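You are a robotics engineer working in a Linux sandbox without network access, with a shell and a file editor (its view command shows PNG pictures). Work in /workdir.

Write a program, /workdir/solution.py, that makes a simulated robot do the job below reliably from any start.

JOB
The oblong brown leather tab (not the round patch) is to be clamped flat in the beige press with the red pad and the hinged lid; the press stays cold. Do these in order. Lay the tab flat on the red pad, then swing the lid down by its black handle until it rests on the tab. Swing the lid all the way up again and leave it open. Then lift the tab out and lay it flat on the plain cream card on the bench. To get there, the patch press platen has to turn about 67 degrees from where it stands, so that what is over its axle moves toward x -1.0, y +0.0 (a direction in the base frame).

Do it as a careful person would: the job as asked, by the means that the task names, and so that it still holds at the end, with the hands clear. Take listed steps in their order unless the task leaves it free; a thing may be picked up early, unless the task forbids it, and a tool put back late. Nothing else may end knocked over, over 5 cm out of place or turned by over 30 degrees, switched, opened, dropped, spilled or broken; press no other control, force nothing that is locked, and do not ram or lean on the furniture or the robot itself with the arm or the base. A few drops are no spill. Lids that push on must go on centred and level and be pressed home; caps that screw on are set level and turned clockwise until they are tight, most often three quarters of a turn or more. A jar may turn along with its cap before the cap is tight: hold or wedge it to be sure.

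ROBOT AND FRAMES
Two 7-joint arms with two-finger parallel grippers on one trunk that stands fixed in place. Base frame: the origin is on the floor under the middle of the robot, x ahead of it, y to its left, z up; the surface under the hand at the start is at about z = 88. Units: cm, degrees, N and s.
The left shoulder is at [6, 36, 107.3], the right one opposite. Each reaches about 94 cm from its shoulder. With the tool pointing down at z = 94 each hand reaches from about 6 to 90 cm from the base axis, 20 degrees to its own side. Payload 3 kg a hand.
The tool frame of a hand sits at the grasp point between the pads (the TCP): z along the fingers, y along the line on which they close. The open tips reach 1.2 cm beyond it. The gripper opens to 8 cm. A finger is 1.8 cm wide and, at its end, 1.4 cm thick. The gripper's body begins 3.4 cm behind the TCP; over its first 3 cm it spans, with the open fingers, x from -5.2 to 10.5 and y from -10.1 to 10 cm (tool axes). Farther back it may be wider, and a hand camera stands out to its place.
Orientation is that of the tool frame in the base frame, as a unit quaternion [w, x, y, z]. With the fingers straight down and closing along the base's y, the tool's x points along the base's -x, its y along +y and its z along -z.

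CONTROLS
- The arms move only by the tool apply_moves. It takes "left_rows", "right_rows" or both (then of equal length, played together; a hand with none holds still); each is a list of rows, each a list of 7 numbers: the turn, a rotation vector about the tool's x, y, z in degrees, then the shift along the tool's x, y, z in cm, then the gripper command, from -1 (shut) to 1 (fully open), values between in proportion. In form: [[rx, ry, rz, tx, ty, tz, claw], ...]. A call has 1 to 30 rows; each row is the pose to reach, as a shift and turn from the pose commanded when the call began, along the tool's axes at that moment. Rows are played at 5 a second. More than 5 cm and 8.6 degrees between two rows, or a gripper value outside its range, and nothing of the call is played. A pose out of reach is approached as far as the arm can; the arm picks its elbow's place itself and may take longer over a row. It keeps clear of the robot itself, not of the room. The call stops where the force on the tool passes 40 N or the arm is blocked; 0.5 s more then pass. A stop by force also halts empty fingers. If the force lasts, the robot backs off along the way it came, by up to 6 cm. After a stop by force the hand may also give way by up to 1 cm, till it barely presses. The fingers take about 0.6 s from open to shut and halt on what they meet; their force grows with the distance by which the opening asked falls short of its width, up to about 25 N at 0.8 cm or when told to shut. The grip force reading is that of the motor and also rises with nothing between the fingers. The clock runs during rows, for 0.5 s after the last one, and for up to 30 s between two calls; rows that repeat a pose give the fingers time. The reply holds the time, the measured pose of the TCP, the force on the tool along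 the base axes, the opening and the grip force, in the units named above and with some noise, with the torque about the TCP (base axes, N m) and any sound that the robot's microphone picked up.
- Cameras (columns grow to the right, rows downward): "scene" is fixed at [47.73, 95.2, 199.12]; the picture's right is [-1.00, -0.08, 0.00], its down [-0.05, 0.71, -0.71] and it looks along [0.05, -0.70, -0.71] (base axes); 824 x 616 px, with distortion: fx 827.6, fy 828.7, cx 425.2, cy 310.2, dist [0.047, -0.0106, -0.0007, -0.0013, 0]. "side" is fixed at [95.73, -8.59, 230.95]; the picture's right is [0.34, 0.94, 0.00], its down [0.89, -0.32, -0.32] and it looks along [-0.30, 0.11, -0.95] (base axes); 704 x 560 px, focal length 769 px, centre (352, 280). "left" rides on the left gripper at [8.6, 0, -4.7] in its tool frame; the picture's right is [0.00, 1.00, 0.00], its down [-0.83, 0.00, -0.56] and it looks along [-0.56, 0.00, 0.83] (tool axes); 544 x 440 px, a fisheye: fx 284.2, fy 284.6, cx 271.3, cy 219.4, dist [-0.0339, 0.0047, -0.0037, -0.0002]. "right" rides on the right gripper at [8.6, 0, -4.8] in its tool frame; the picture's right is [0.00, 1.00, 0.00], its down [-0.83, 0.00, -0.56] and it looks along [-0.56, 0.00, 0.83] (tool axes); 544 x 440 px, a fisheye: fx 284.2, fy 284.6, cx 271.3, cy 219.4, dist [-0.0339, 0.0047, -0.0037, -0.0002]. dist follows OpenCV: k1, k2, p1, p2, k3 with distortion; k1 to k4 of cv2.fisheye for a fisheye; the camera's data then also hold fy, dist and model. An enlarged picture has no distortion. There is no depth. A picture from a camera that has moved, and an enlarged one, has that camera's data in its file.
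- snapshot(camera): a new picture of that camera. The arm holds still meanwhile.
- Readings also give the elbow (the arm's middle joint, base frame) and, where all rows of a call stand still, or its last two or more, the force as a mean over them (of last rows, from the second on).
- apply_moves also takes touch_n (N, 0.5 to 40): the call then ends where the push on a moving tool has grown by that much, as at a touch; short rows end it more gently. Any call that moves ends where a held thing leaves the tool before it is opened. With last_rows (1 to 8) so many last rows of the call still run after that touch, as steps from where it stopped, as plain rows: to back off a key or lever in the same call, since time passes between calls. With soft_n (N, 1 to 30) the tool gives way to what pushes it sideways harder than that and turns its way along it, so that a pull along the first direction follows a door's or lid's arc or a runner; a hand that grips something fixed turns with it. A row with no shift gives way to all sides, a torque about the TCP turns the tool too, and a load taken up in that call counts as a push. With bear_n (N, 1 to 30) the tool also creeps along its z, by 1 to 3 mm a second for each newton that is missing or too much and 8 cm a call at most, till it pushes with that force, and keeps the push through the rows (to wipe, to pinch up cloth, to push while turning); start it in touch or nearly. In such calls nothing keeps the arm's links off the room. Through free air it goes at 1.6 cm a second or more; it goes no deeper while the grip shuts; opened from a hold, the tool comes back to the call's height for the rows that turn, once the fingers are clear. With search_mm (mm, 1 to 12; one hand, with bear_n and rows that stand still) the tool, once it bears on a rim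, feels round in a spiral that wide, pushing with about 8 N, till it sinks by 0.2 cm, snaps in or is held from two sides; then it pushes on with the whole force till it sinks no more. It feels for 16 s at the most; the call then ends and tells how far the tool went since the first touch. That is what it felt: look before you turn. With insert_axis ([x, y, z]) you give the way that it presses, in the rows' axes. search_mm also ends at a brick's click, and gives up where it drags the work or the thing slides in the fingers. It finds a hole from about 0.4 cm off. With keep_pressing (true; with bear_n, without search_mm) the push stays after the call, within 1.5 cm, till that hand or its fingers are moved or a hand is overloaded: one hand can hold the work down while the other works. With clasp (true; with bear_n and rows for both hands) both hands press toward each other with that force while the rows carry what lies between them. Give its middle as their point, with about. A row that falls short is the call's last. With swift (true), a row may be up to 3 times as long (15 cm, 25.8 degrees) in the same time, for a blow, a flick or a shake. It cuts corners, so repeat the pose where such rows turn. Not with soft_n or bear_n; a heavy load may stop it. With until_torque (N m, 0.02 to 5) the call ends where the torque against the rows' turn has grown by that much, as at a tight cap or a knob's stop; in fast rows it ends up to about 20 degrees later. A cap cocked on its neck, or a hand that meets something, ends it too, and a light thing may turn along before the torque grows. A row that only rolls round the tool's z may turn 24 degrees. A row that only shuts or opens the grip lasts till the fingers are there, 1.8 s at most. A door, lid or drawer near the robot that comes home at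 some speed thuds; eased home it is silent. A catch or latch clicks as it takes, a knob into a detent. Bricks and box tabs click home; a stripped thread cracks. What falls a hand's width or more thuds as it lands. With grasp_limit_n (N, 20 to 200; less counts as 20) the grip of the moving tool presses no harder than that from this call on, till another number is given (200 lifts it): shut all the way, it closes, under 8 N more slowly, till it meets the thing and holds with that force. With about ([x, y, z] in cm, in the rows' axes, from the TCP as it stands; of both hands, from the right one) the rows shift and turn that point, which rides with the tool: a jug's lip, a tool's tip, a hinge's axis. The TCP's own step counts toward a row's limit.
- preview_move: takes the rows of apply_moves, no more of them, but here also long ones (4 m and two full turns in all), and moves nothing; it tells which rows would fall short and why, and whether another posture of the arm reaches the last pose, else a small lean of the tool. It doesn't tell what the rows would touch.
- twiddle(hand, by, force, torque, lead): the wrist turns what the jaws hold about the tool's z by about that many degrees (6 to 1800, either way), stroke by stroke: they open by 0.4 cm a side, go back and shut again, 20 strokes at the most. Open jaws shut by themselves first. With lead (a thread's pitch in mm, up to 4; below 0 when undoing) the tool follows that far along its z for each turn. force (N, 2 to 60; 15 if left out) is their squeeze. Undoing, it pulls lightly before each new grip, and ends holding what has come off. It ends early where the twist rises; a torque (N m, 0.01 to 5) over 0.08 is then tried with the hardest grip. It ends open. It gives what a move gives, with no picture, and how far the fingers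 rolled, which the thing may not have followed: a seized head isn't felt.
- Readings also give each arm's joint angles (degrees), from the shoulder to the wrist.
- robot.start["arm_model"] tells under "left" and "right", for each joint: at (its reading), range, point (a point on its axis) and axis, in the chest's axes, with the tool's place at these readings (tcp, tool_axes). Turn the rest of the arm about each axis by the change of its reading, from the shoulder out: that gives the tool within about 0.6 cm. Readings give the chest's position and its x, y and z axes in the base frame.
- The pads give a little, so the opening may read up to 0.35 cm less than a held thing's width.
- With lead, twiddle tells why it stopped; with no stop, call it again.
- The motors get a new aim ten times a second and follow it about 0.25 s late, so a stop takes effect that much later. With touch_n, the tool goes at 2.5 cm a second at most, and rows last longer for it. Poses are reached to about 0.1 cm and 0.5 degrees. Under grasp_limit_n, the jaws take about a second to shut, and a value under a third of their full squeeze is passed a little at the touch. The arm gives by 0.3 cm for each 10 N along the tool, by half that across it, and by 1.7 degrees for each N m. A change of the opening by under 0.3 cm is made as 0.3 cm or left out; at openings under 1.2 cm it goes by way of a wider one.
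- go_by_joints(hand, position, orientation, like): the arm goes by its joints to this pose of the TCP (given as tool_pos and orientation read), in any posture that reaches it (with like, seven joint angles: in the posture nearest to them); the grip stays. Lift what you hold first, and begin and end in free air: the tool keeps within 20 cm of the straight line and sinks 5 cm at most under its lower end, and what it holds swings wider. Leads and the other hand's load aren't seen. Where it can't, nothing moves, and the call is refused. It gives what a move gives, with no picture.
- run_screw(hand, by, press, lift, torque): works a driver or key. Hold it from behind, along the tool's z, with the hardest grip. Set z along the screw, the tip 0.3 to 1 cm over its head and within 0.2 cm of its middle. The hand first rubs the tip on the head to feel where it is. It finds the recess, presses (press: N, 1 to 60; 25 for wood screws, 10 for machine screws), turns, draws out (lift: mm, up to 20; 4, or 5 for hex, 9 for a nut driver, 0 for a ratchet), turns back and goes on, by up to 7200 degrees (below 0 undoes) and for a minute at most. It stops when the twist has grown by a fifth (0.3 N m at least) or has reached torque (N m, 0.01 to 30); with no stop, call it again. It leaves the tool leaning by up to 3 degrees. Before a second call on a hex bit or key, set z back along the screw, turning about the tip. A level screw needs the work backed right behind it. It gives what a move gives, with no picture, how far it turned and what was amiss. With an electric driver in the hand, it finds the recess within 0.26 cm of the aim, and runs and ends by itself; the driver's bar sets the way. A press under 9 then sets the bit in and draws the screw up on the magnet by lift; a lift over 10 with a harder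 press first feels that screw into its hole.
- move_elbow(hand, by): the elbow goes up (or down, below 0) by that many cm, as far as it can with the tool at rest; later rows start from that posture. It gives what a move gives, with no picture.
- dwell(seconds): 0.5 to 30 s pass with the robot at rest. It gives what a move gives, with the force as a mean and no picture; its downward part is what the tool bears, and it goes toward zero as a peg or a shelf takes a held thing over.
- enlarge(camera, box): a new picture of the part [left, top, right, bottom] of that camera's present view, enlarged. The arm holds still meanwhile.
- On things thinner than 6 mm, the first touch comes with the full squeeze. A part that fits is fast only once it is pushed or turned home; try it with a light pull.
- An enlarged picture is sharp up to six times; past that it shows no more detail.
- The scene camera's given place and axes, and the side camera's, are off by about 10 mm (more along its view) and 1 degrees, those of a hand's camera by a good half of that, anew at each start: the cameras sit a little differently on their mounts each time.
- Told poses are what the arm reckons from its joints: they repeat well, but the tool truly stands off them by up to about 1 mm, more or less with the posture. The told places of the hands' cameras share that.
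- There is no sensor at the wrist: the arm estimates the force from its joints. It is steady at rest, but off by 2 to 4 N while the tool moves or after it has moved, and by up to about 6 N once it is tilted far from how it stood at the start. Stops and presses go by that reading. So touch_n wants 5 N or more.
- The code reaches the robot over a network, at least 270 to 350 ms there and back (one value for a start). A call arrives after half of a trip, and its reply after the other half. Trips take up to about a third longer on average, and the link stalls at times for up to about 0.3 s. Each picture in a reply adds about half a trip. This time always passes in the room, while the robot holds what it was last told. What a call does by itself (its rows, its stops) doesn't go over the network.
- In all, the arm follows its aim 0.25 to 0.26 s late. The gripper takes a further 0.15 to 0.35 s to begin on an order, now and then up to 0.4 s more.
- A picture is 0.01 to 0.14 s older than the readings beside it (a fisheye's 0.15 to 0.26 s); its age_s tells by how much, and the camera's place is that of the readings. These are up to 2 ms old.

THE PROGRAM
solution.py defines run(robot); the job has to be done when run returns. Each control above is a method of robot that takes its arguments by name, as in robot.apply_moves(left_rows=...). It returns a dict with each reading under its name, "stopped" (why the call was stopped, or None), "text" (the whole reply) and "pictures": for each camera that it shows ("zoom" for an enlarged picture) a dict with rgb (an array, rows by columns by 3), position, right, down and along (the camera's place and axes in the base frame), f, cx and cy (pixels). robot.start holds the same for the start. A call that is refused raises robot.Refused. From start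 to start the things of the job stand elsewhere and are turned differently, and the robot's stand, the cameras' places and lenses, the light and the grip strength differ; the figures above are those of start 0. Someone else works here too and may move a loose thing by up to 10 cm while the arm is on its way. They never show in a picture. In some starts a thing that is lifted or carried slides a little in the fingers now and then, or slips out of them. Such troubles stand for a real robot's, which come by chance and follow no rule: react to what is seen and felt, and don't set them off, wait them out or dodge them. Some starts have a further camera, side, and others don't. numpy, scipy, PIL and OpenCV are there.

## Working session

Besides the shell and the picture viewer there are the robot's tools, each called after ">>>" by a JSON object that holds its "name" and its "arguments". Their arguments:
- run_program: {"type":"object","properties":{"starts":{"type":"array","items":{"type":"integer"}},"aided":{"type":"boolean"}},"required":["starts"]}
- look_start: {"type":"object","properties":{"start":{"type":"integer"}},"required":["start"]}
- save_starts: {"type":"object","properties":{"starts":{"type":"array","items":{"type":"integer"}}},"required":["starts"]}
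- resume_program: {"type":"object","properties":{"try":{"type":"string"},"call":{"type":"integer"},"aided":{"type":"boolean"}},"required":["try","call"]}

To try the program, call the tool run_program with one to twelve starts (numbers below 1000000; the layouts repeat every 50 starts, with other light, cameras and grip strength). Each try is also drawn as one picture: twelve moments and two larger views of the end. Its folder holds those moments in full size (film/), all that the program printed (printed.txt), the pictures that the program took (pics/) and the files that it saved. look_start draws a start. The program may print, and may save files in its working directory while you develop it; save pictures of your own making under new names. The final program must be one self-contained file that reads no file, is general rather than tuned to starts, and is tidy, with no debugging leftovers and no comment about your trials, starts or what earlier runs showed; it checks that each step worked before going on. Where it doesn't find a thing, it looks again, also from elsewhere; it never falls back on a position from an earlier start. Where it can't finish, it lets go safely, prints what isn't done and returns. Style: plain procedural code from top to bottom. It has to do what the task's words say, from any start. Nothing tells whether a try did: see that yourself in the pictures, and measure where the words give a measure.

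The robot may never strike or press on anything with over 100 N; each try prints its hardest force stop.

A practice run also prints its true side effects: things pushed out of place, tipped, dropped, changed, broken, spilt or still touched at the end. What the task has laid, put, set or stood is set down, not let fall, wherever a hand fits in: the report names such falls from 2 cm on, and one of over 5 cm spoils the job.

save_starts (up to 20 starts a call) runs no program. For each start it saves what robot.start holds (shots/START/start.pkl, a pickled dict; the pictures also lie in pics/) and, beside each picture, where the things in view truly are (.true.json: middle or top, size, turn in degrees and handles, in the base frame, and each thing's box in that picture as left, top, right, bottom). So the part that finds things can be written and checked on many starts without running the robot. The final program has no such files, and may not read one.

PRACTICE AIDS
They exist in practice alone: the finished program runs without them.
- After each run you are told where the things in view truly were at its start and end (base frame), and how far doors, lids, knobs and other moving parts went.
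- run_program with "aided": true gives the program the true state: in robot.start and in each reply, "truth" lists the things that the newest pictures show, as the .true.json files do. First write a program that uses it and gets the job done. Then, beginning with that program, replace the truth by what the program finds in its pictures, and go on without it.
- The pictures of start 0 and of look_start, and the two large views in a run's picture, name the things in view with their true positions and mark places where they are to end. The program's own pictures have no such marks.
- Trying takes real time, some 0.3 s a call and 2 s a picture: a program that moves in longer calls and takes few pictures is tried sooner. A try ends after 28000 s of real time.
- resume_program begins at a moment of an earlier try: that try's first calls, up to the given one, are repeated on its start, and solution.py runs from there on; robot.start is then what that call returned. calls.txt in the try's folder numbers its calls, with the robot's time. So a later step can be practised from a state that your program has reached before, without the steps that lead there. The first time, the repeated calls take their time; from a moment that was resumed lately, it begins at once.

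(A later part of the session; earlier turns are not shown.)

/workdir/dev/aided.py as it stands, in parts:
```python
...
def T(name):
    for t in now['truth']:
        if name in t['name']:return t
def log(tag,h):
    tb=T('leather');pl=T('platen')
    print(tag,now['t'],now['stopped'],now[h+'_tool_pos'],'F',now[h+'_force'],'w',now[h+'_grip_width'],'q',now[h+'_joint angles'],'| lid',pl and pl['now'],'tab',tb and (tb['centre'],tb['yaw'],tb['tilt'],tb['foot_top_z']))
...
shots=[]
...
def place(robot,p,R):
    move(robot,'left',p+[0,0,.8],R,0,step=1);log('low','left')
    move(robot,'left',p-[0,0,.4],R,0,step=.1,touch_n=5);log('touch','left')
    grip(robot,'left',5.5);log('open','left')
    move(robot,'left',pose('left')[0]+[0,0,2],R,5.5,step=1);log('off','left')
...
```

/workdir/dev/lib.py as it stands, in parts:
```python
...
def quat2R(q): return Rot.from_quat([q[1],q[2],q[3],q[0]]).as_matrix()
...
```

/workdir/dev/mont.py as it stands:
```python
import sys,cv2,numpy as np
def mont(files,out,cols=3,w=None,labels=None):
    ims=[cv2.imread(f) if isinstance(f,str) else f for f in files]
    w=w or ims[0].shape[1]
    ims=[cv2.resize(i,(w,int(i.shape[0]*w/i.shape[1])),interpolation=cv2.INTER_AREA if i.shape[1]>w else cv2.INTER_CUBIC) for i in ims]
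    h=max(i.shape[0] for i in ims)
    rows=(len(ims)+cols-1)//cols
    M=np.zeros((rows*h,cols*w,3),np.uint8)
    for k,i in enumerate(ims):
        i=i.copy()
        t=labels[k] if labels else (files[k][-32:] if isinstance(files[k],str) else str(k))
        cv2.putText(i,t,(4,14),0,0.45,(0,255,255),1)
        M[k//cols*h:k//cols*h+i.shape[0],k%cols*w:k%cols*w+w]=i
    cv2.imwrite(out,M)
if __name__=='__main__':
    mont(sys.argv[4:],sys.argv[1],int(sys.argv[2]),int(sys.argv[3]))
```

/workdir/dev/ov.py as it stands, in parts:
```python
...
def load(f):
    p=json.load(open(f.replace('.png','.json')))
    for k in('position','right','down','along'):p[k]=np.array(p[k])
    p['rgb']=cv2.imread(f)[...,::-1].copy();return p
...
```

View /workdir/pics/m.png

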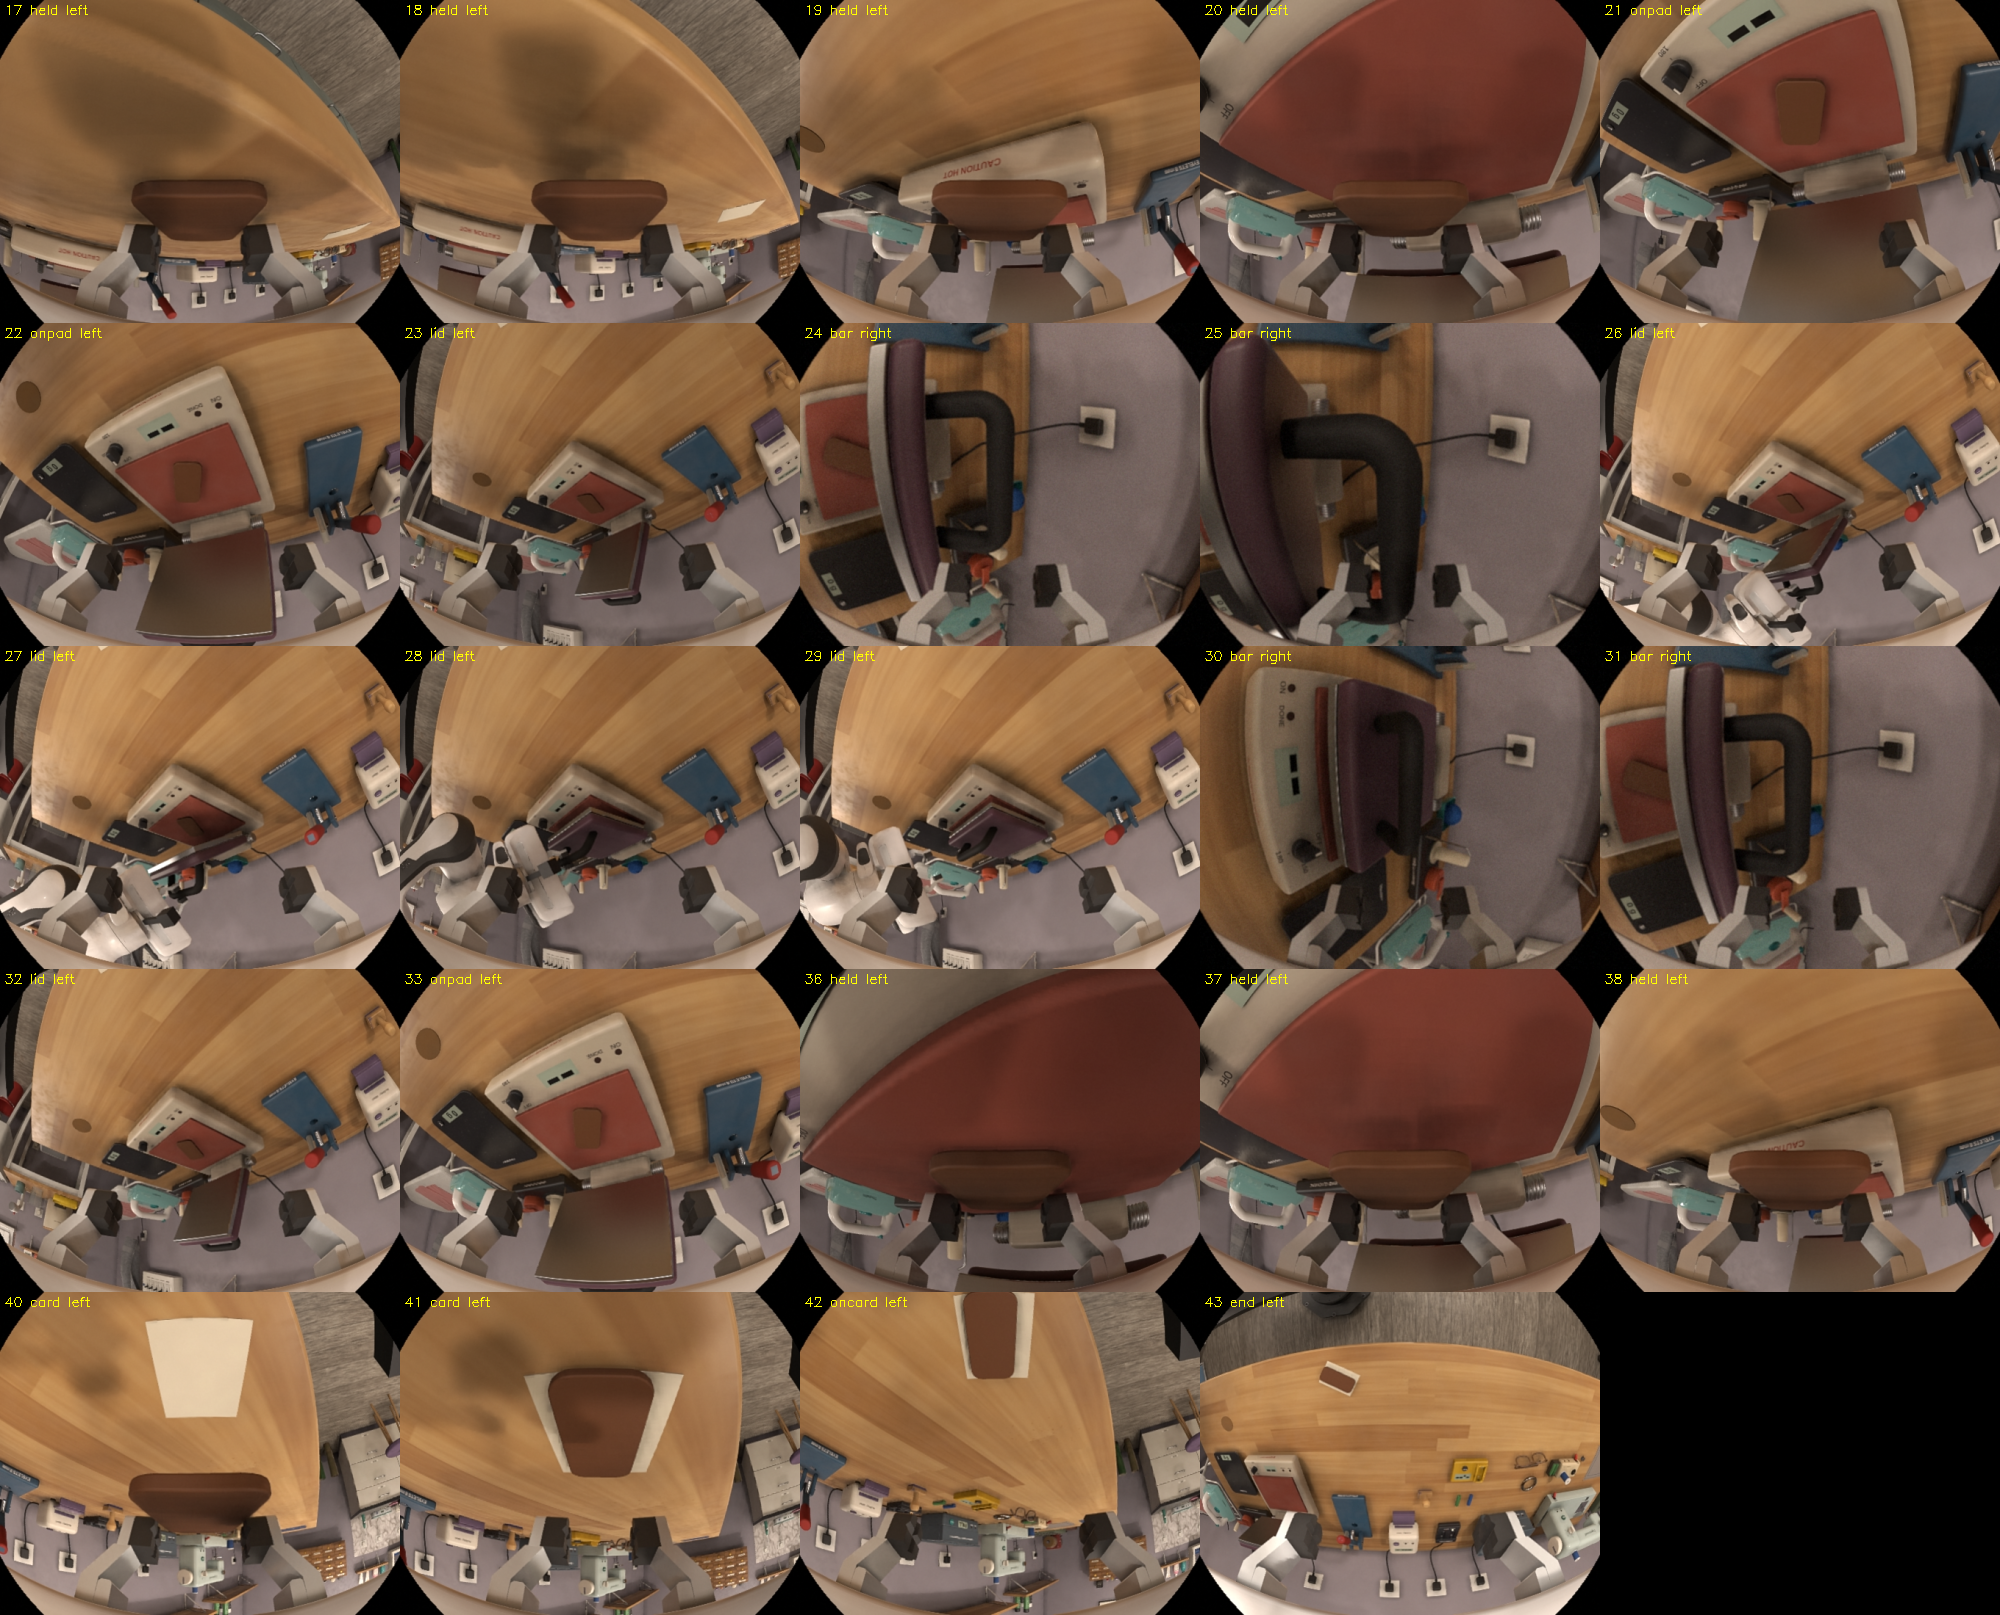

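```bash
cd /workdir && cat > /tmp/a.py <<'E'
import pickle,numpy as np,sys,json,glob
sys.path.insert(0,'dev')
from lib import *
for s in range(50):
    S=pickle.load(open(f'shots/{s}/start.pkl','rb'))
    o=[]
    for h in('left','right'):
        p=S['pictures'][h];R=quat2R(S[h+'_orientation'])
        rgb=p['rgb'];
        tr=json.load(open(glob.glob(f'shots/{s}/pics/*{h}.true.json')[0]))
        o.append(f"{p.get('model')} {rgb.shape[:2]} f{p['f']:.0f} {np.round(R.T@(np.array(p['position'])-S[h+'_tool_pos']),1)} {np.round(R.T@p['along'],2)} {np.median(rgb[90:130,150:400].reshape(-1,3),0).astype(int)}")
    if s%3==0:print(s,*o,np.round(S['left_tool_pos']),np.round(S['right_tool_pos']))
print(tr)
print({k:v for k,v in p.items() if k!='rgb'})
E
python3 /tmp/a.py
```

```text
0 fisheye (440, 544) f284 [ 8.6  0.  -4.8] [-0.56  0.    0.83] [176 129  80] fisheye (440, 544) f284 [ 8.5  0.1 -4.8] [-0.56  0.    0.83] [131  91  55] [ 44.  21. 142.] [ 44. -21. 140.]
3 fisheye (440, 544) f284 [ 8.6  0.  -4.8] [-0.56  0.    0.83] [147 121  82] fisheye (440, 544) f284 [ 8.6 -0.  -4.8] [-0.56  0.    0.83] [187 145  91] [ 44.  20. 141.] [ 38. -15. 142.]
6 fisheye (440, 544) f284 [ 8.6 -0.  -4.8] [-0.56 -0.    0.83] [171 132  86] fisheye (440, 544) f284 [ 8.6 -0.  -4.9] [-0.56 -0.    0.83] [143 112  72] [ 39.  14. 142.] [ 36. -20. 146.]
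9 fisheye (440, 544) f284 [ 8.6  0.  -4.7] [-0.56  0.    0.83] [176 138  90] fisheye (440, 544) f284 [ 8.5 -0.  -4.9] [-0.56  0.    0.83] [157 120  78] [ 31.  14. 146.] [ 47. -23. 136.]
12 fisheye (440, 544) f284 [ 8.6  0.  -4.7] [-0.56  0.    0.83] [105  99  76] fisheye (440, 544) f284 [ 8.5 -0.  -4.8] [-0.56  0.    0.83] [159 125  83] [ 33.   8. 143.] [ 42. -25. 143.]
15 fisheye (440, 544) f284 [ 8.6  0.  -4.8] [-0.56 -0.    0.83] [144 104  68] fisheye (440, 544) f284 [ 8.6 -0.1 -4.8] [-0.56  0.    0.83] [157 117  74] [ 32.   9. 145.] [ 44. -21. 140.]
18 fisheye (440, 544) f284 [ 8.6  0.  -4.8] [-0.56 -0.    0.83] [167 127  75] fisheye (440, 544) f284 [ 8.6 -0.1 -4.8] [-0.56  0.    0.83] [159 121  77] [ 46.  15. 136.] [ 36. -19. 145.]
21 fisheye (440, 544) f284 [ 8.6 -0.  -4.8] [-0.56 -0.    0.83] [196 148  92] fisheye (440, 544) f284 [ 8.6  0.  -4.8] [-0.56 -0.    0.83] [167 130  82] [ 33.   8. 143.] [ 38. -16. 144.]
24 fisheye (440, 544) f284 [ 8.6 -0.  -4.8] [-0.56 -0.    0.83] [195 147  89] fisheye (440, 544) f284 [ 8.6  0.1 -4.8] [-0.56 -0.    0.83] [181 132  81] [ 51.  18. 137.] [ 45. -18. 140.]
27 fisheye (440, 544) f284 [ 8.6 -0.  -4.7] [-0.56  0.    0.83] [158 123  80] fisheye (440, 544) f284 [ 8.6 -0.  -4.8] [-0.56  0.    0.83] [147 113  72] [ 38.  15. 142.] [ 43. -22. 138.]
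30 fisheye (440, 544) f284 [ 8.6 -0.  -4.8] [-0.56  0.    0.83] [97 86 64] fisheye (440, 544) f284 [ 8.6  0.  -4.8] [-0.56  0.    0.83] [188 141  89] [ 31.  12. 146.] [ 47. -14. 136.]
33 fisheye (440, 544) f284 [ 8.6 -0.1 -4.7] [-0.56  0.    0.83] [174 139  95] fisheye (440, 544) f284 [ 8.9  0.  -4.6] [-0.56  0.    0.83] [152 116  74] [ 46.  14. 137.] [ 43. -22. 142.]
36 fisheye (440, 544) f284 [ 8.6  0.  -4.8] [-0.56 -0.    0.83] [137 112  79] fisheye (440, 544) f284 [ 8.6 -0.  -4.8] [-0.56  0.    0.83] [132  97  61] [ 32.   9. 146.] [ 47. -23. 141.]
39 fisheye (440, 544) f284 [ 8.6  0.  -4.8] [-0.56  0.    0.83] [193 154  99] fisheye (440, 544) f284 [ 8.5  0.  -4.8] [-0.56  0.    0.83] [175 140  91] [ 44.  21. 136.] [ 32. -11. 146.]
42 fisheye (440, 544) f284 [ 8.6  0.  -4.7] [-0.56  0.    0.83] [176 128  75] fisheye (440, 544) f284 [ 8.6 -0.1 -4.8] [-0.56  0.    0.83] [158 114  66] [ 51.  18. 136.] [ 44. -20. 140.]
45 fisheye (440, 544) f284 [ 8.6 -0.  -4.8] [-0.56  0.    0.83] [171 129  85] fisheye (440, 544) f284 [ 8.6  0.1 -4.8] [-0.56  0.    0.83] [141 106  71] [ 40.   9. 139.] [ 48. -24. 141.]
48 fisheye (440, 544) f284 [ 8.6  0.  -4.7] [-0.56 -0.    0.83] [155 119  76] fisheye (440, 544) f284 [ 8.6  0.  -4.8] [-0.56 -0.    0.83] [150 111  71] [ 38.  16. 143.] [ 35. -22. 146.]
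{'time_s': 0.0, 'things': [{'name': 'leather tab', 'centre': [48.4, -3.6, 88.2], 'size': [9.0, 4.0, 0.5], 'yaw': 178.0, 'tilt': 0, 'foot_top_z': [88.0, 88.5], 'box': [362, 116, 388, 155]}, {'name': 'patch press pad', 'top': [77.0, -17.9, 93.2], 'size': [18.0, 16.0], 'yaw': -90.0}, {'name': 'patch press platen', 'centre': [81.9, -17.9, 107.8], 'handles': [[84.9, -17.9, 116.4]], 'moves': 'turns', 'axis': [0.0, 1.0, 0.0], 'pivot': [88.5, -17.9, 98.0], 'now': 69.6, 'shut_open': [0.0, 70.0], 'box': [275, 276, 361, 342]}, {'name': 'laundry card', 'centre': [57.2, 16.7, 88.0], 'size': [9.0, 6.0, 0.1], 'yaw': -65.0, 'tilt': 0, 'foot_top_z': [88.0, 88.1], 'box': [419, 157, 450, 190]}]}
{'position': array([ 31.29, -27.63, 150.06]), 'right': array([8.0e-04, 1.0e+00, 1.2e-03]), 'down': array([ 0.8266, -0.0013,  0.5627]), 'along': array([ 5.627e-01,  6.000e-04, -8.266e-01]), 'f': 284.2, 'cx': 271.3, 'cy': 219.4, 'fy': 284.6, 'dist': array([-0.0339,  0.0047, -0.0037, -0.0002]), 'model': 'fisheye', 'age_s': 0.219}
```

```bash
cd /workdir && cat > dev/vis.py <<'E'
import cv2
import numpy as np
from scipy.optimize import least_squares
from scipy.spatial.transform import Rotation

BENCH = 88.0
TAB = np.array([9.0, 4.0, 0.5])
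CARD = np.array([9.0, 6.0, 0.1])
PAD = np.array([16.0, 18.0, 0.7])
PAD_HEIGHT = 5.2
DARK, PALE, RED = np.array([[-1, 0, 0], [0, 0, 1], [1, -1, 0]], np.float32)
mount = {'left': np.zeros(6), 'right': np.zeros(6)}

def spin(axes, degrees):
    return Rotation.from_euler(axes, degrees, degrees=True).as_matrix()

def prepare(pic, hand):
    shades = np.log(cv2.GaussianBlur(pic['rgb'].astype(np.float32), (0, 0), 0.7) + 6)
    rows, columns = np.indices(shades.shape[:2])
    shades[(np.hypot(columns - pic['cx'], rows - pic['cy']) > 1.02 * pic['f']) | (rows > pic['cy'] + 0.35 * pic['f'])] = np.nan
    return dict(pic, hand=hand, shades=shades, axes=np.array([pic['right'], pic['down'], pic['along']]).T)

def rays_to(pic, points):
    error = mount[pic['hand']]
    return ((points - pic['position']) @ pic['axes'] - error[:3]) @ spin('xyz', error[3:])

def pixels(pic, rays):
    x, y, z = np.moveaxis(rays, -1, 0)
    r = np.hypot(x, y) + 1e-9
    angle = np.arctan2(r, z)
    scale = angle * np.polyval([*pic['dist'][::-1], 1], angle ** 2) / r
    return pic['f'] * x * scale + pic['cx'], pic['fy'] * y * scale + pic['cy']

def shades_at(pic, rays):
    u, v = pixels(pic, rays)
    return cv2.remap(pic['shades'], u.astype(np.float32), v.astype(np.float32), cv2.INTER_LINEAR, borderValue=(np.nan,) * 3)

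def slab(size, radius):
    angles = np.radians(np.arange(4)[:, None] * 90 + np.linspace(0, 90, 4))
    arcs = np.stack([np.cos(angles), np.sin(angles)], -1)
    ring = (np.sign(arcs[:, 1:2]) * (size[:2] / 2 - radius) + radius * arcs).reshape(-1, 2)
    return np.array([[x, y, z] for z in (-size[2] / 2, size[2] / 2) for x, y in ring])

def placed(body, place):
    return place[:3] + body @ spin('ZYX', place[3:]).T

def search(pics, colour, size, low, high, z, yaws, contrast=0.3):
    cell = 0.25
    x, y = np.meshgrid(np.arange(low[0] - 12, high[0] + 12, cell), np.arange(low[1] - 12, high[1] + 12, cell), indexing='ij')
    slopes = np.zeros((2, *x.shape), np.float32)
    seen = np.zeros(x.shape, np.float32)
    for pic in pics:
        flat = cv2.GaussianBlur(shades_at(pic, rays_to(pic, np.dstack([x, y, z + 0 * x]))) @ colour, (0, 0), 1.0)
        slope = np.array(np.gradient(flat, cell))
        seen += np.isfinite(slope).all(0)
        slopes += np.nan_to_num(slope / np.sqrt((slope ** 2).sum(0) + contrast ** 2))
    slopes /= np.maximum(seen, 1)
    inside = (x >= low[0]) & (x <= high[0]) & (y >= low[1]) & (y <= high[1])
    n = int(np.hypot(*size[:2]) / 2 / cell) + 3
    offsets = np.moveaxis(np.mgrid[-n:n + 1, -n:n + 1], 0, -1) * cell
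    best, turned = np.full(x.shape, -1, np.float32), np.zeros(x.shape)
    for yaw in yaws:
        beyond = (np.abs(offsets @ spin('z', yaw)[:2, :2]) - size[:2] / 2).max(-1)
        rim = np.array(np.gradient(np.clip(-beyond, -cell, cell)), np.float32)
        score = sum(cv2.filter2D(s, -1, k) for s, k in zip(slopes, rim)) / np.hypot(*rim).sum()
        turned[score > best] = yaw
        best = np.maximum(best, score)
    best[~inside] = -1
    at = np.unravel_index(best.argmax(), best.shape)
    search.map=(best,x,y)
    return best[at], np.array([x[at], y[at], z, turned[at], 0, 0])

def edges(pic, corners, colour, reach):
    """Edge points near the outline of a convex body: weights over its corners and the planes of sight they lie in."""
    rays = rays_to(pic, corners)
    ahead = rays.mean(0)
    distance = np.linalg.norm(ahead)
    basis = Rotation.align_vectors([ahead], [[0, 0, 1]])[0].as_matrix()
    depth = (rays @ basis)[:, 2]
    flat = (rays @ basis)[:, :2] / depth[:, None]
    hull = cv2.convexHull(flat.astype(np.float32), returnPoints=False).ravel()
    sides = flat[np.roll(hull, -1)] - flat[hull]
    lengths = np.linalg.norm(sides, axis=1)
    along = np.interp(np.linspace(0, lengths.sum(), 80, endpoint=False), np.cumsum([0, *lengths]), np.arange(len(hull) + 1))
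    side, share = along.astype(int), along % 1
    weights = np.zeros((len(side), len(corners)))
    weights[np.arange(len(side)), hull[side]] = 1 - share
    weights[np.arange(len(side)), np.roll(hull, -1)[side]] = share
    tangents = sides[side] / lengths[side, None]
    outward = tangents[:, ::-1] * [1, -1]
    step = 0.5 / pic['f']
    offsets = step * np.arange(-(n := int(reach / distance / step) + 6), n + 1)
    across = (weights @ flat)[:, None] + offsets[:, None] * outward[:, None]
    sight = np.dstack([across, np.ones(across.shape[:2])]) @ basis.T
    profile = shades_at(pic, sight) @ colour
    fall = np.nan_to_num(profile[:, :-4] - profile[:, 4:])
    peak = (fall * np.exp(-0.7 * np.linspace(-1, 1, fall.shape[1]) ** 2))[:, 2:-2].argmax(1) + 2
    rows = np.arange(len(side))
    near = np.maximum(fall[rows[:, None], peak[:, None] + np.arange(-2, 3)], 1e-6) ** 2
    point = sight[rows, peak + 2] + (near @ np.arange(-2, 3) / near.sum(1))[:, None] * (sight[:, 1] - sight[:, 0])
    planes = np.cross(np.c_[tangents, 0 * share] @ basis.T, point)
    planes /= np.linalg.norm(planes, axis=1)[:, None]
    clear = (fall[rows, peak] > 0.05) & np.isfinite(profile).all(1)
    weights /= depth
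    edges.last=point[clear]
    return (weights / weights.sum(1)[:, None])[clear], planes[clear]

def misses(pic, corners, found):
    weights, planes = found
    rays = rays_to(pic, weights @ corners)
    return pic['f'] * (rays * planes).sum(1) / np.linalg.norm(rays, axis=1)

def fit(pics, body, colour, place, slack, reaches=(1.2, 0.8, 0.5, 0.3), hands=()):
    """Moves the body, and the mounts of these hands' cameras, till its outline meets the edges in all pictures."""
    guess = np.concatenate([place, *[0 * mount[hand] for hand in hands]])
    slack = np.concatenate([slack, *[[0.3] * 3 + [0.35] * 3 for hand in hands]])
    def corners(moved):
        values = guess + moved * slack
        mount.update(zip(hands, values[6:].reshape(-1, 6)))
        return placed(body, values[:6])
    def errors(moved):
        points = corners(moved)
        miss = np.concatenate([misses(pic, points, f) for pic, f in zip(pics, found)])
        return np.r_[np.sign(miss) * np.sqrt(np.log1p((miss / scale) ** 2)) * scale, moved]
    moved = np.zeros(len(guess))
    for reach in reaches:
        found = [edges(pic, corners(moved), colour, reach) for pic in pics]
        scale = max(1, 3 * reach)
        moved = least_squares(errors, moved, x_scale=1, max_nfev=12, diff_step=None).x
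    points = corners(moved)
    agree = [(np.abs(misses(pic, points, f)) < 1.5).sum() / 80 for pic, f in zip(pics, found)]
    return agree, (guess + moved * slack)[:6]
E
cat > dev/t_pad.py <<'E'
import sys,pickle,glob,json,time
sys.path.insert(0,'dev')
from vis import *
import vis
def T(tr,n):
    if isinstance(tr,dict):tr=tr['things']
    return next((t for t in tr if n in t['name']),None)
def second(x0,y0,r):
    b,x,y=search.map;return b[np.hypot(x-x0,y-y0)>r].max()
if __name__=='__main__':
  for s in range(50):
    S=pickle.load(open(f'shots/{s}/start.pkl','rb'));o=[]
    trs=[json.load(open(f)) for f in glob.glob(f'shots/{s}/pics/*.true.json')]
    G=lambda n:next(t for t in[T(tr,n) for tr in trs] if t)
    for h in('left','right'):
        p=prepare(S['pictures'][h],h);t0=time.time()
        sc,pl=search([p],RED,PAD,(55,-40),(95,40),93.2,range(-20,21,4));pad=np.array(G('pad')['top'])
        o.append(f"| pad {sc:.2f}/{second(*pl[:2],12):.2f} {np.hypot(*(pl[:2]-pad[:2])):.1f}")
        for n,c,sz in(('leather',DARK,TAB),('card',PALE,CARD)):
            sc,pl=search([p],c,sz,(pad[0]-43,-40),(pad[0]-8,60),88+sz[2],range(0,180,6));t=G(n)
            o.append(f"{n[:4]} {sc:.2f}/{second(*pl[:2],7):.2f} {np.hypot(*(pl[:2]-t['centre'][:2])):.1f}")
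    print(s,*o,f'{time.time()-t0:.1f}s')
E
python3 dev/t_pad.py
```

```text
0 | pad 0.71/0.23 1.6 leat 0.77/0.57 1.0 card 0.88/0.51 1.2 | pad 0.69/0.19 0.5 leat 0.75/0.55 0.9 card 0.83/0.57 1.3 1.0s
1 | pad 0.60/0.23 1.5 leat 0.71/0.57 1.3 card 0.86/0.57 1.2 | pad 0.71/0.25 1.5 leat 0.77/0.52 1.2 card 0.88/0.54 0.9 1.0s
2 | pad 0.68/0.22 1.5 leat 0.75/0.59 1.0 card 0.86/0.53 0.8 | pad 0.71/0.23 1.1 leat 0.76/0.55 0.9 card 0.83/0.47 1.1 1.0s
3 | pad 0.71/0.23 1.1 leat 0.74/0.59 0.4 card 0.89/0.53 0.5 | pad 0.68/0.20 0.5 leat 0.77/0.50 0.8 card 0.87/0.50 0.5 0.9s
4 | pad 0.69/0.22 0.6 leat 0.75/0.45 0.4 card 0.87/0.54 0.3 | pad 0.70/0.25 0.5 leat 0.74/0.54 0.4 card 0.84/0.47 0.7 0.9s
5 | pad 0.69/0.24 1.3 leat 0.76/0.55 1.6 card 0.88/0.55 1.3 | pad 0.73/0.35 1.8 leat 0.70/0.51 1.6 card 0.86/0.49 2.0 0.9s
6 | pad 0.68/0.23 0.5 leat 0.79/0.55 0.6 card 0.88/0.53 0.7 | pad 0.70/0.21 1.0 leat 0.76/0.51 0.7 card 0.85/0.50 0.4 0.9s
7 | pad 0.71/0.24 1.0 leat 0.74/0.55 0.5 card 0.87/0.55 0.3 | pad 0.69/0.27 1.8 leat 0.75/0.51 1.1 card 0.82/0.48 2.4 0.9s
8 | pad 0.71/0.23 0.5 leat 0.71/0.58 0.1 card 0.87/0.52 1.2 | pad 0.66/0.21 0.4 leat 0.73/0.50 0.6 card 0.83/0.54 0.4 0.9s
9 | pad 0.69/0.24 2.5 leat 0.76/0.54 2.2 card 0.86/0.51 2.0 | pad 0.69/0.25 1.0 leat 0.77/0.50 1.2 card 0.87/0.49 1.6 0.8s
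10 | pad 0.71/0.21 2.3 leat 0.76/0.58 1.7 card 0.85/0.53 1.7 | pad 0.66/0.24 0.8 leat 0.80/0.46 0.6 card 0.85/0.47 0.4 0.9s
11 | pad 0.70/0.22 0.4 leat 0.76/0.46 0.2 card 0.87/0.57 0.3 | pad 0.72/0.21 1.1 leat 0.78/0.52 0.6 card 0.85/0.49 0.6 0.9s
12 | pad 0.67/0.21 1.0 leat 0.72/0.54 1.0 card 0.86/0.49 0.8 | pad 0.65/0.20 0.4 leat 0.74/0.53 0.4 card 0.85/0.55 0.6 0.9s
13 | pad 0.67/0.22 0.4 leat 0.74/0.59 0.7 card 0.85/0.52 1.2 | pad 0.68/0.22 0.8 leat 0.75/0.52 0.4 card 0.82/0.50 1.1 0.9s
14 | pad 0.64/0.23 1.1 leat 0.79/0.56 1.3 card 0.89/0.55 1.7 | pad 0.69/0.19 1.6 leat 0.77/0.54 1.4 card 0.87/0.49 1.9 0.9s
15 | pad 0.69/0.20 0.6 leat 0.76/0.57 0.7 card 0.87/0.51 0.8 | pad 0.59/0.21 0.6 leat 0.76/0.47 0.5 card 0.87/0.47 0.3 0.9s
16 | pad 0.69/0.22 1.0 leat 0.68/0.54 0.8 card 0.87/0.52 1.0 | pad 0.68/0.23 0.7 leat 0.69/0.52 0.8 card 0.84/0.51 0.9 0.9s
17 | pad 0.67/0.22 1.0 leat 0.75/0.44 1.5 card 0.89/0.53 1.8 | pad 0.67/0.22 0.7 leat 0.76/0.47 0.5 card 0.85/0.50 0.8 0.9s
18 | pad 0.72/0.23 1.6 leat 0.71/0.58 0.6 card 0.88/0.52 0.4 | pad 0.69/0.19 1.8 leat 0.73/0.54 1.6 card 0.83/0.51 2.2 0.9s
19 | pad 0.67/0.23 0.8 leat 0.75/0.47 1.1 card 0.86/0.53 0.9 | pad 0.69/0.25 0.7 leat 0.75/0.47 1.3 card 0.85/0.46 1.1 0.9s
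20 | pad 0.66/0.22 0.9 leat 0.75/0.49 0.5 card 0.87/0.57 0.5 | pad 0.68/0.20 1.4 leat 0.74/0.50 1.7 card 0.85/0.52 1.8 0.8s
21 | pad 0.68/0.22 0.3 leat 0.75/0.56 0.6 card 0.87/0.53 0.5 | pad 0.71/0.23 1.9 leat 0.76/0.50 1.6 card 0.86/0.49 1.5 0.9s
22 | pad 0.69/0.22 1.6 leat 0.73/0.60 0.8 card 0.88/0.51 0.5 | pad 0.70/0.24 1.7 leat 0.73/0.51 1.8 card 0.87/0.50 1.6 0.9s
23 | pad 0.67/0.22 0.8 leat 0.75/0.60 0.7 card 0.87/0.51 0.8 | pad 0.71/0.25 1.1 leat 0.71/0.49 1.2 card 0.85/0.50 2.1 0.8s
24 | pad 0.71/0.23 0.1 leat 0.73/0.54 0.7 card 0.88/0.51 1.0 | pad 0.69/0.21 1.3 leat 0.76/0.53 0.9 card 0.82/0.49 0.8 0.8s
25 | pad 0.67/0.21 1.1 leat 0.70/0.53 1.5 card 0.88/0.53 1.4 | pad 0.70/0.20 0.1 leat 0.71/0.51 0.7 card 0.87/0.51 0.4 0.8s
26 | pad 0.63/0.24 1.0 leat 0.77/0.55 0.7 card 0.86/0.54 0.8 | pad 0.61/0.20 0.5 leat 0.79/0.48 0.6 card 0.85/0.49 0.6 0.9s
27 | pad 0.70/0.23 1.4 leat 0.70/0.60 0.6 card 0.88/0.54 0.8 | pad 0.70/0.19 1.9 leat 0.70/0.54 0.9 card 0.85/0.52 1.1 0.9s
28 | pad 0.70/0.23 1.1 leat 0.76/0.45 0.8 card 0.89/0.54 0.7 | pad 0.66/0.22 0.4 leat 0.76/0.48 0.6 card 0.81/0.50 0.7 0.9s
29 | pad 0.69/0.22 1.5 leat 0.73/0.47 0.7 card 0.89/0.56 0.5 | pad 0.69/0.20 0.8 leat 0.76/0.48 0.4 card 0.88/0.51 0.6 0.9s
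30 | pad 0.70/0.21 1.0 leat 0.77/0.52 0.6 card 0.86/0.50 0.7 | pad 0.69/0.21 0.8 leat 0.75/0.49 1.3 card 0.86/0.48 1.1 0.9s
31 | pad 0.68/0.20 1.9 leat 0.72/0.57 1.3 card 0.85/0.52 1.3 | pad 0.66/0.20 0.8 leat 0.75/0.52 0.7 card 0.86/0.52 0.6 0.9s
32 | pad 0.69/0.23 0.7 leat 0.75/0.46 0.3 card 0.88/0.54 0.2 | pad 0.67/0.23 0.2 leat 0.76/0.47 0.2 card 0.85/0.49 0.2 0.9s
33 | pad 0.68/0.24 0.9 leat 0.73/0.55 0.9 card 0.87/0.53 0.9 | pad 0.68/0.24 1.5 leat 0.74/0.50 1.1 card 0.85/0.48 0.9 0.9s
34 | pad 0.72/0.22 0.8 leat 0.76/0.51 0.4 card 0.89/0.51 0.3 | pad 0.69/0.21 2.0 leat 0.76/0.51 1.1 card 0.84/0.46 1.0 0.9s
35 | pad 0.68/0.22 0.5 leat 0.76/0.57 0.5 card 0.88/0.56 0.4 | pad 0.66/0.31 3.0 leat 0.73/0.55 1.7 card 0.84/0.49 2.4 0.9s
36 | pad 0.68/0.22 1.5 leat 0.77/0.54 0.9 card 0.86/0.52 0.8 | pad 0.70/0.20 0.3 leat 0.75/0.54 0.4 card 0.83/0.48 0.5 0.9s
37 | pad 0.68/0.22 1.3 leat 0.70/0.59 0.8 card 0.87/0.51 1.6 | pad 0.71/0.21 1.8 leat 0.76/0.53 0.9 card 0.87/0.52 0.8 0.9s
38 | pad 0.70/0.22 1.3 leat 0.70/0.57 0.7 card 0.87/0.51 0.6 | pad 0.69/0.24 1.0 leat 0.75/0.48 1.0 card 0.83/0.50 1.2 0.9s
39 | pad 0.70/0.23 0.8 leat 0.73/0.56 0.4 card 0.89/0.55 0.6 | pad 0.66/0.22 0.7 leat 0.77/0.52 0.4 card 0.86/0.52 0.6 0.9s
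40 | pad 0.62/0.23 0.9 leat 0.72/0.47 0.9 card 0.88/0.56 0.9 | pad 0.63/0.21 0.3 leat 0.79/0.51 0.4 card 0.85/0.56 0.6 0.9s
41 | pad 0.70/0.23 0.6 leat 0.73/0.58 0.6 card 0.89/0.55 0.5 | pad 0.67/0.21 0.8 leat 0.78/0.51 0.8 card 0.89/0.51 0.8 0.9s
42 | pad 0.72/0.23 1.3 leat 0.74/0.52 0.4 card 0.89/0.51 0.4 | pad 0.71/0.22 0.1 leat 0.78/0.48 0.6 card 0.88/0.49 0.5 0.9s
43 | pad 0.70/0.22 0.6 leat 0.76/0.56 0.8 card 0.87/0.51 1.1 | pad 0.71/0.22 0.6 leat 0.74/0.51 0.8 card 0.83/0.48 0.7 0.9s
44 | pad 0.73/0.23 1.8 leat 0.72/0.60 1.1 card 0.91/0.52 1.1 | pad 0.64/0.24 0.3 leat 0.75/0.52 0.0 card 0.89/0.56 0.3 0.9s
45 | pad 0.67/0.22 1.3 leat 0.77/0.47 1.0 card 0.88/0.58 0.5 | pad 0.71/0.30 0.8 leat 0.78/0.49 0.2 card 0.88/0.46 0.3 0.9s
46 | pad 0.62/0.23 0.5 leat 0.69/0.56 0.8 card 0.87/0.49 0.7 | pad 0.70/0.23 1.0 leat 0.73/0.55 0.4 card 0.82/0.51 0.7 0.9s
47 | pad 0.68/0.22 1.0 leat 0.73/0.59 0.6 card 0.89/0.54 0.4 | pad 0.71/0.22 1.2 leat 0.73/0.51 0.6 card 0.54/0.48 49.4 0.9s
48 | pad 0.60/0.23 1.3 leat 0.78/0.45 0.8 card 0.87/0.58 0.6 | pad 0.69/0.20 0.6 leat 0.77/0.50 0.5 card 0.82/0.50 0.4 0.9s
49 | pad 0.69/0.22 0.3 leat 0.71/0.46 0.6 card 0.89/0.54 0.7 | pad 0.67/0.22 0.5 leat 0.75/0.53 1.1 card 0.84/0.49 1.3 0.9s
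```

```bash
cd /workdir && cat > dev/t_cal.py <<'E'
import sys,pickle,glob,json,time
sys.path.insert(0,'dev')
from vis import *
from t_pad import T,second
import vis
np.set_printoptions(precision=2,suppress=True,linewidth=200)
def load(d):
    S=pickle.load(open(d+'/shots.pkl','rb'))
    for s in S:
        if s['cam'] in mount:s['p']=prepare(s['pic'],s['cam'])
    return [s for s in S if 'p' in s]
def calib(S,use=('view',),dims=PAD,zs=.5):
    for h in mount:mount[h]=np.zeros(6)
    st=[s['p'] for s in S if s['tag']=='start']
    V=[s['p'] for s in S if s['tag'] in use]
    sc,pl=search(st[:1],RED,PAD,(55,-40),(95,40),93.2,range(-20,21,4));pl[2]-=.35
    return fit(V,slab(dims,.3),RED,pl,[3,3,zs,5,1e-3,1e-3],(2.5,1.5,.8,.5,.3),('left','right'))
D=sorted(glob.glob('runs/011*'))+['runs/007_start0']
if __name__=='__main__':
  for d in D:
    S=load(d);pad=np.array(T(S[0]['truth'],'pad')['top'])
    t0=time.time();ag,pl=calib(S)
    print(d[9:],np.array(ag),pl[:3]+[0,0,.35]-pad,pl[3:4],mount['left'],mount['right'],f'{time.time()-t0:.1f}')
E
python3 dev/t_cal.py
```

```text
start1 [0.75 0.8  0.91 0.59 0.75 0.76 0.95 0.76] [-0.35 -0.06  0.12] [0.03] [-0.17 -0.34  0.1   0.9  -0.35 -0.09] [-0.06 -0.35 -0.64 -0.39  0.65  0.4 ] 0.3
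start11 [0.76 0.79 0.96 0.65 0.75 0.75 0.94 0.71] [-0.34  0.04  0.09] [-0.22] [ 0.3  -0.22 -0.21 -0.09 -0.56  0.05] [-0.05  0.23 -0.04 -0.08  0.25  0.4 ] 0.3
start12 [0.72 0.75 0.97 0.76 0.75 0.76 0.97 0.88] [-0.27  0.07  0.1 ] [-0.1] [ 0.72  0.68 -0.02  0.34 -0.11 -0.47] [-0.31  0.32 -0.1   0.32  0.29  0.11] 0.3
start13 [0.75 0.75 0.96 0.74 0.74 0.8  0.94 0.79] [-0.25  0.03  0.09] [-0.2] [ 0.47 -0.28 -0.92  0.2  -0.05 -0.4 ] [-0.23  0.5  -0.54  0.2   0.33  0.52] 0.3
start2 [0.76 0.8  0.8  0.65 0.75 0.75 0.94 0.76] [-0.32  0.04  0.16] [-0.05] [ 0.61  0.5   0.47 -0.12 -0.29 -0.89] [ 0.11 -0.09 -0.9  -0.37  0.48 -0.  ] 0.3
start3 [0.75 0.75 0.97 0.74 0.61 0.79 0.97 0.74] [-0.33 -0.03  0.28] [0.01] [-0.05  0.42 -0.19 -0.22 -0.21 -0.24] [-0.35  0.06  0.76 -0.28  0.34 -0.19] 0.3
start4 [0.75 0.75 0.97 0.55 0.75 0.86 0.95 0.88] [-0.26  0.06  0.05] [0.39] [-0.05  0.25 -0.52  0.11 -0.3  -0.17] [-0.36  0.14 -1.27  0.05  0.38  0.18] 0.3
start5 [0.75 0.75 0.97 0.55 0.74 0.75 0.91 0.57] [-0.29  0.03  0.19] [0.13] [ 0.51 -0.33 -1.11  0.68 -0.51  0.17] [ 0.14  0.58  0.18 -0.4   0.5   0.86] 0.3
start6 [0.75 0.75 0.89 0.76 0.75 0.75 0.82 0.75] [-0.38 -0.15  0.09] [0.01] [-0.1  -0.49 -0.12  0.21 -0.17 -0.09] [ 0.01  0.11  0.24 -0.33  0.35 -0.22] 0.3
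start7 [0.76 0.75 0.94 0.75 0.75 0.79 0.96 0.9 ] [-0.37 -0.06 -0.01] [-0.64] [ 0.17  0.06  0.2  -0.09 -0.11 -0.57] [-0.24  0.51 -1.65 -0.07  0.5   0.06] 0.3
start8 [0.75 0.75 0.97 0.76 0.59 0.81 0.97 0.8 ] [-0.27  0.03  0.06] [-0.12] [ 0.23 -0.03 -1.2  -0.26 -0.27  0.17] [ 0.12 -0.23 -0.01  0.19  0.39  0.68] 0.3
start9 [0.75 0.75 0.97 0.72 0.75 0.76 0.97 0.46] [-0.27  0.02  0.17] [-0.1] [-0.18  0.5   1.19 -0.63 -0.96 -0.73] [-0.05  0.18 -0.85  0.49  0.69  0.19] 0.3
start0 [0.75 0.75 0.99 0.65 0.75 0.8  0.94 0.68] [-0.37  0.18  0.14] [0.25] [-0.05  0.75  0.11 -0.06 -0.4  -0.01] [-0.47 -0.47 -0.2  -0.04  0.52 -0.5 ] 0.3
```

```bash
cd /workdir && cat > dev/ovl.py <<'E'
from vis import *
import vis
from mont import mont
def crop(pic,corners,colour,reach=.5,size=480,pad=15):
    u,v=pixels(pic,rays_to(pic,corners));h=max(np.ptp(u),np.ptp(v))/2+pad;cu,cv=(u.max()+u.min())/2,(v.max()+v.min())/2
    s=size/2/h;M=np.array([[s,0,size/2-s*cu],[0,s,size/2-s*cv]])
    im=cv2.warpAffine(pic['rgb'][...,::-1].copy(),M,(size,size),flags=cv2.INTER_CUBIC)
    f=edges(pic,corners,colour,reach)
    for P,c in((edges.last,(0,255,255)),(rays_to(pic,f[0]@corners),(0,255,0))):
        for a,b in zip(*pixels(pic,P)):cv2.circle(im,(int((s*a+M[0,2])*16),int((s*b+M[1,2])*16)),16,c,-1,cv2.LINE_AA,4)
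    return im
E
cat > /tmp/a.py <<'E'
import sys;sys.path.insert(0,'dev')
from t_cal import *
from ovl import *
S=load('runs/011_start3');ag,pl=calib(S)
mont([crop(s['p'],placed(slab(PAD,.3),pl),RED,size=640) for s in S if s['tag']=='view'][:6],'pics/m.png',3)
E
python3 /tmp/a.py
```

```text
(no output)
```

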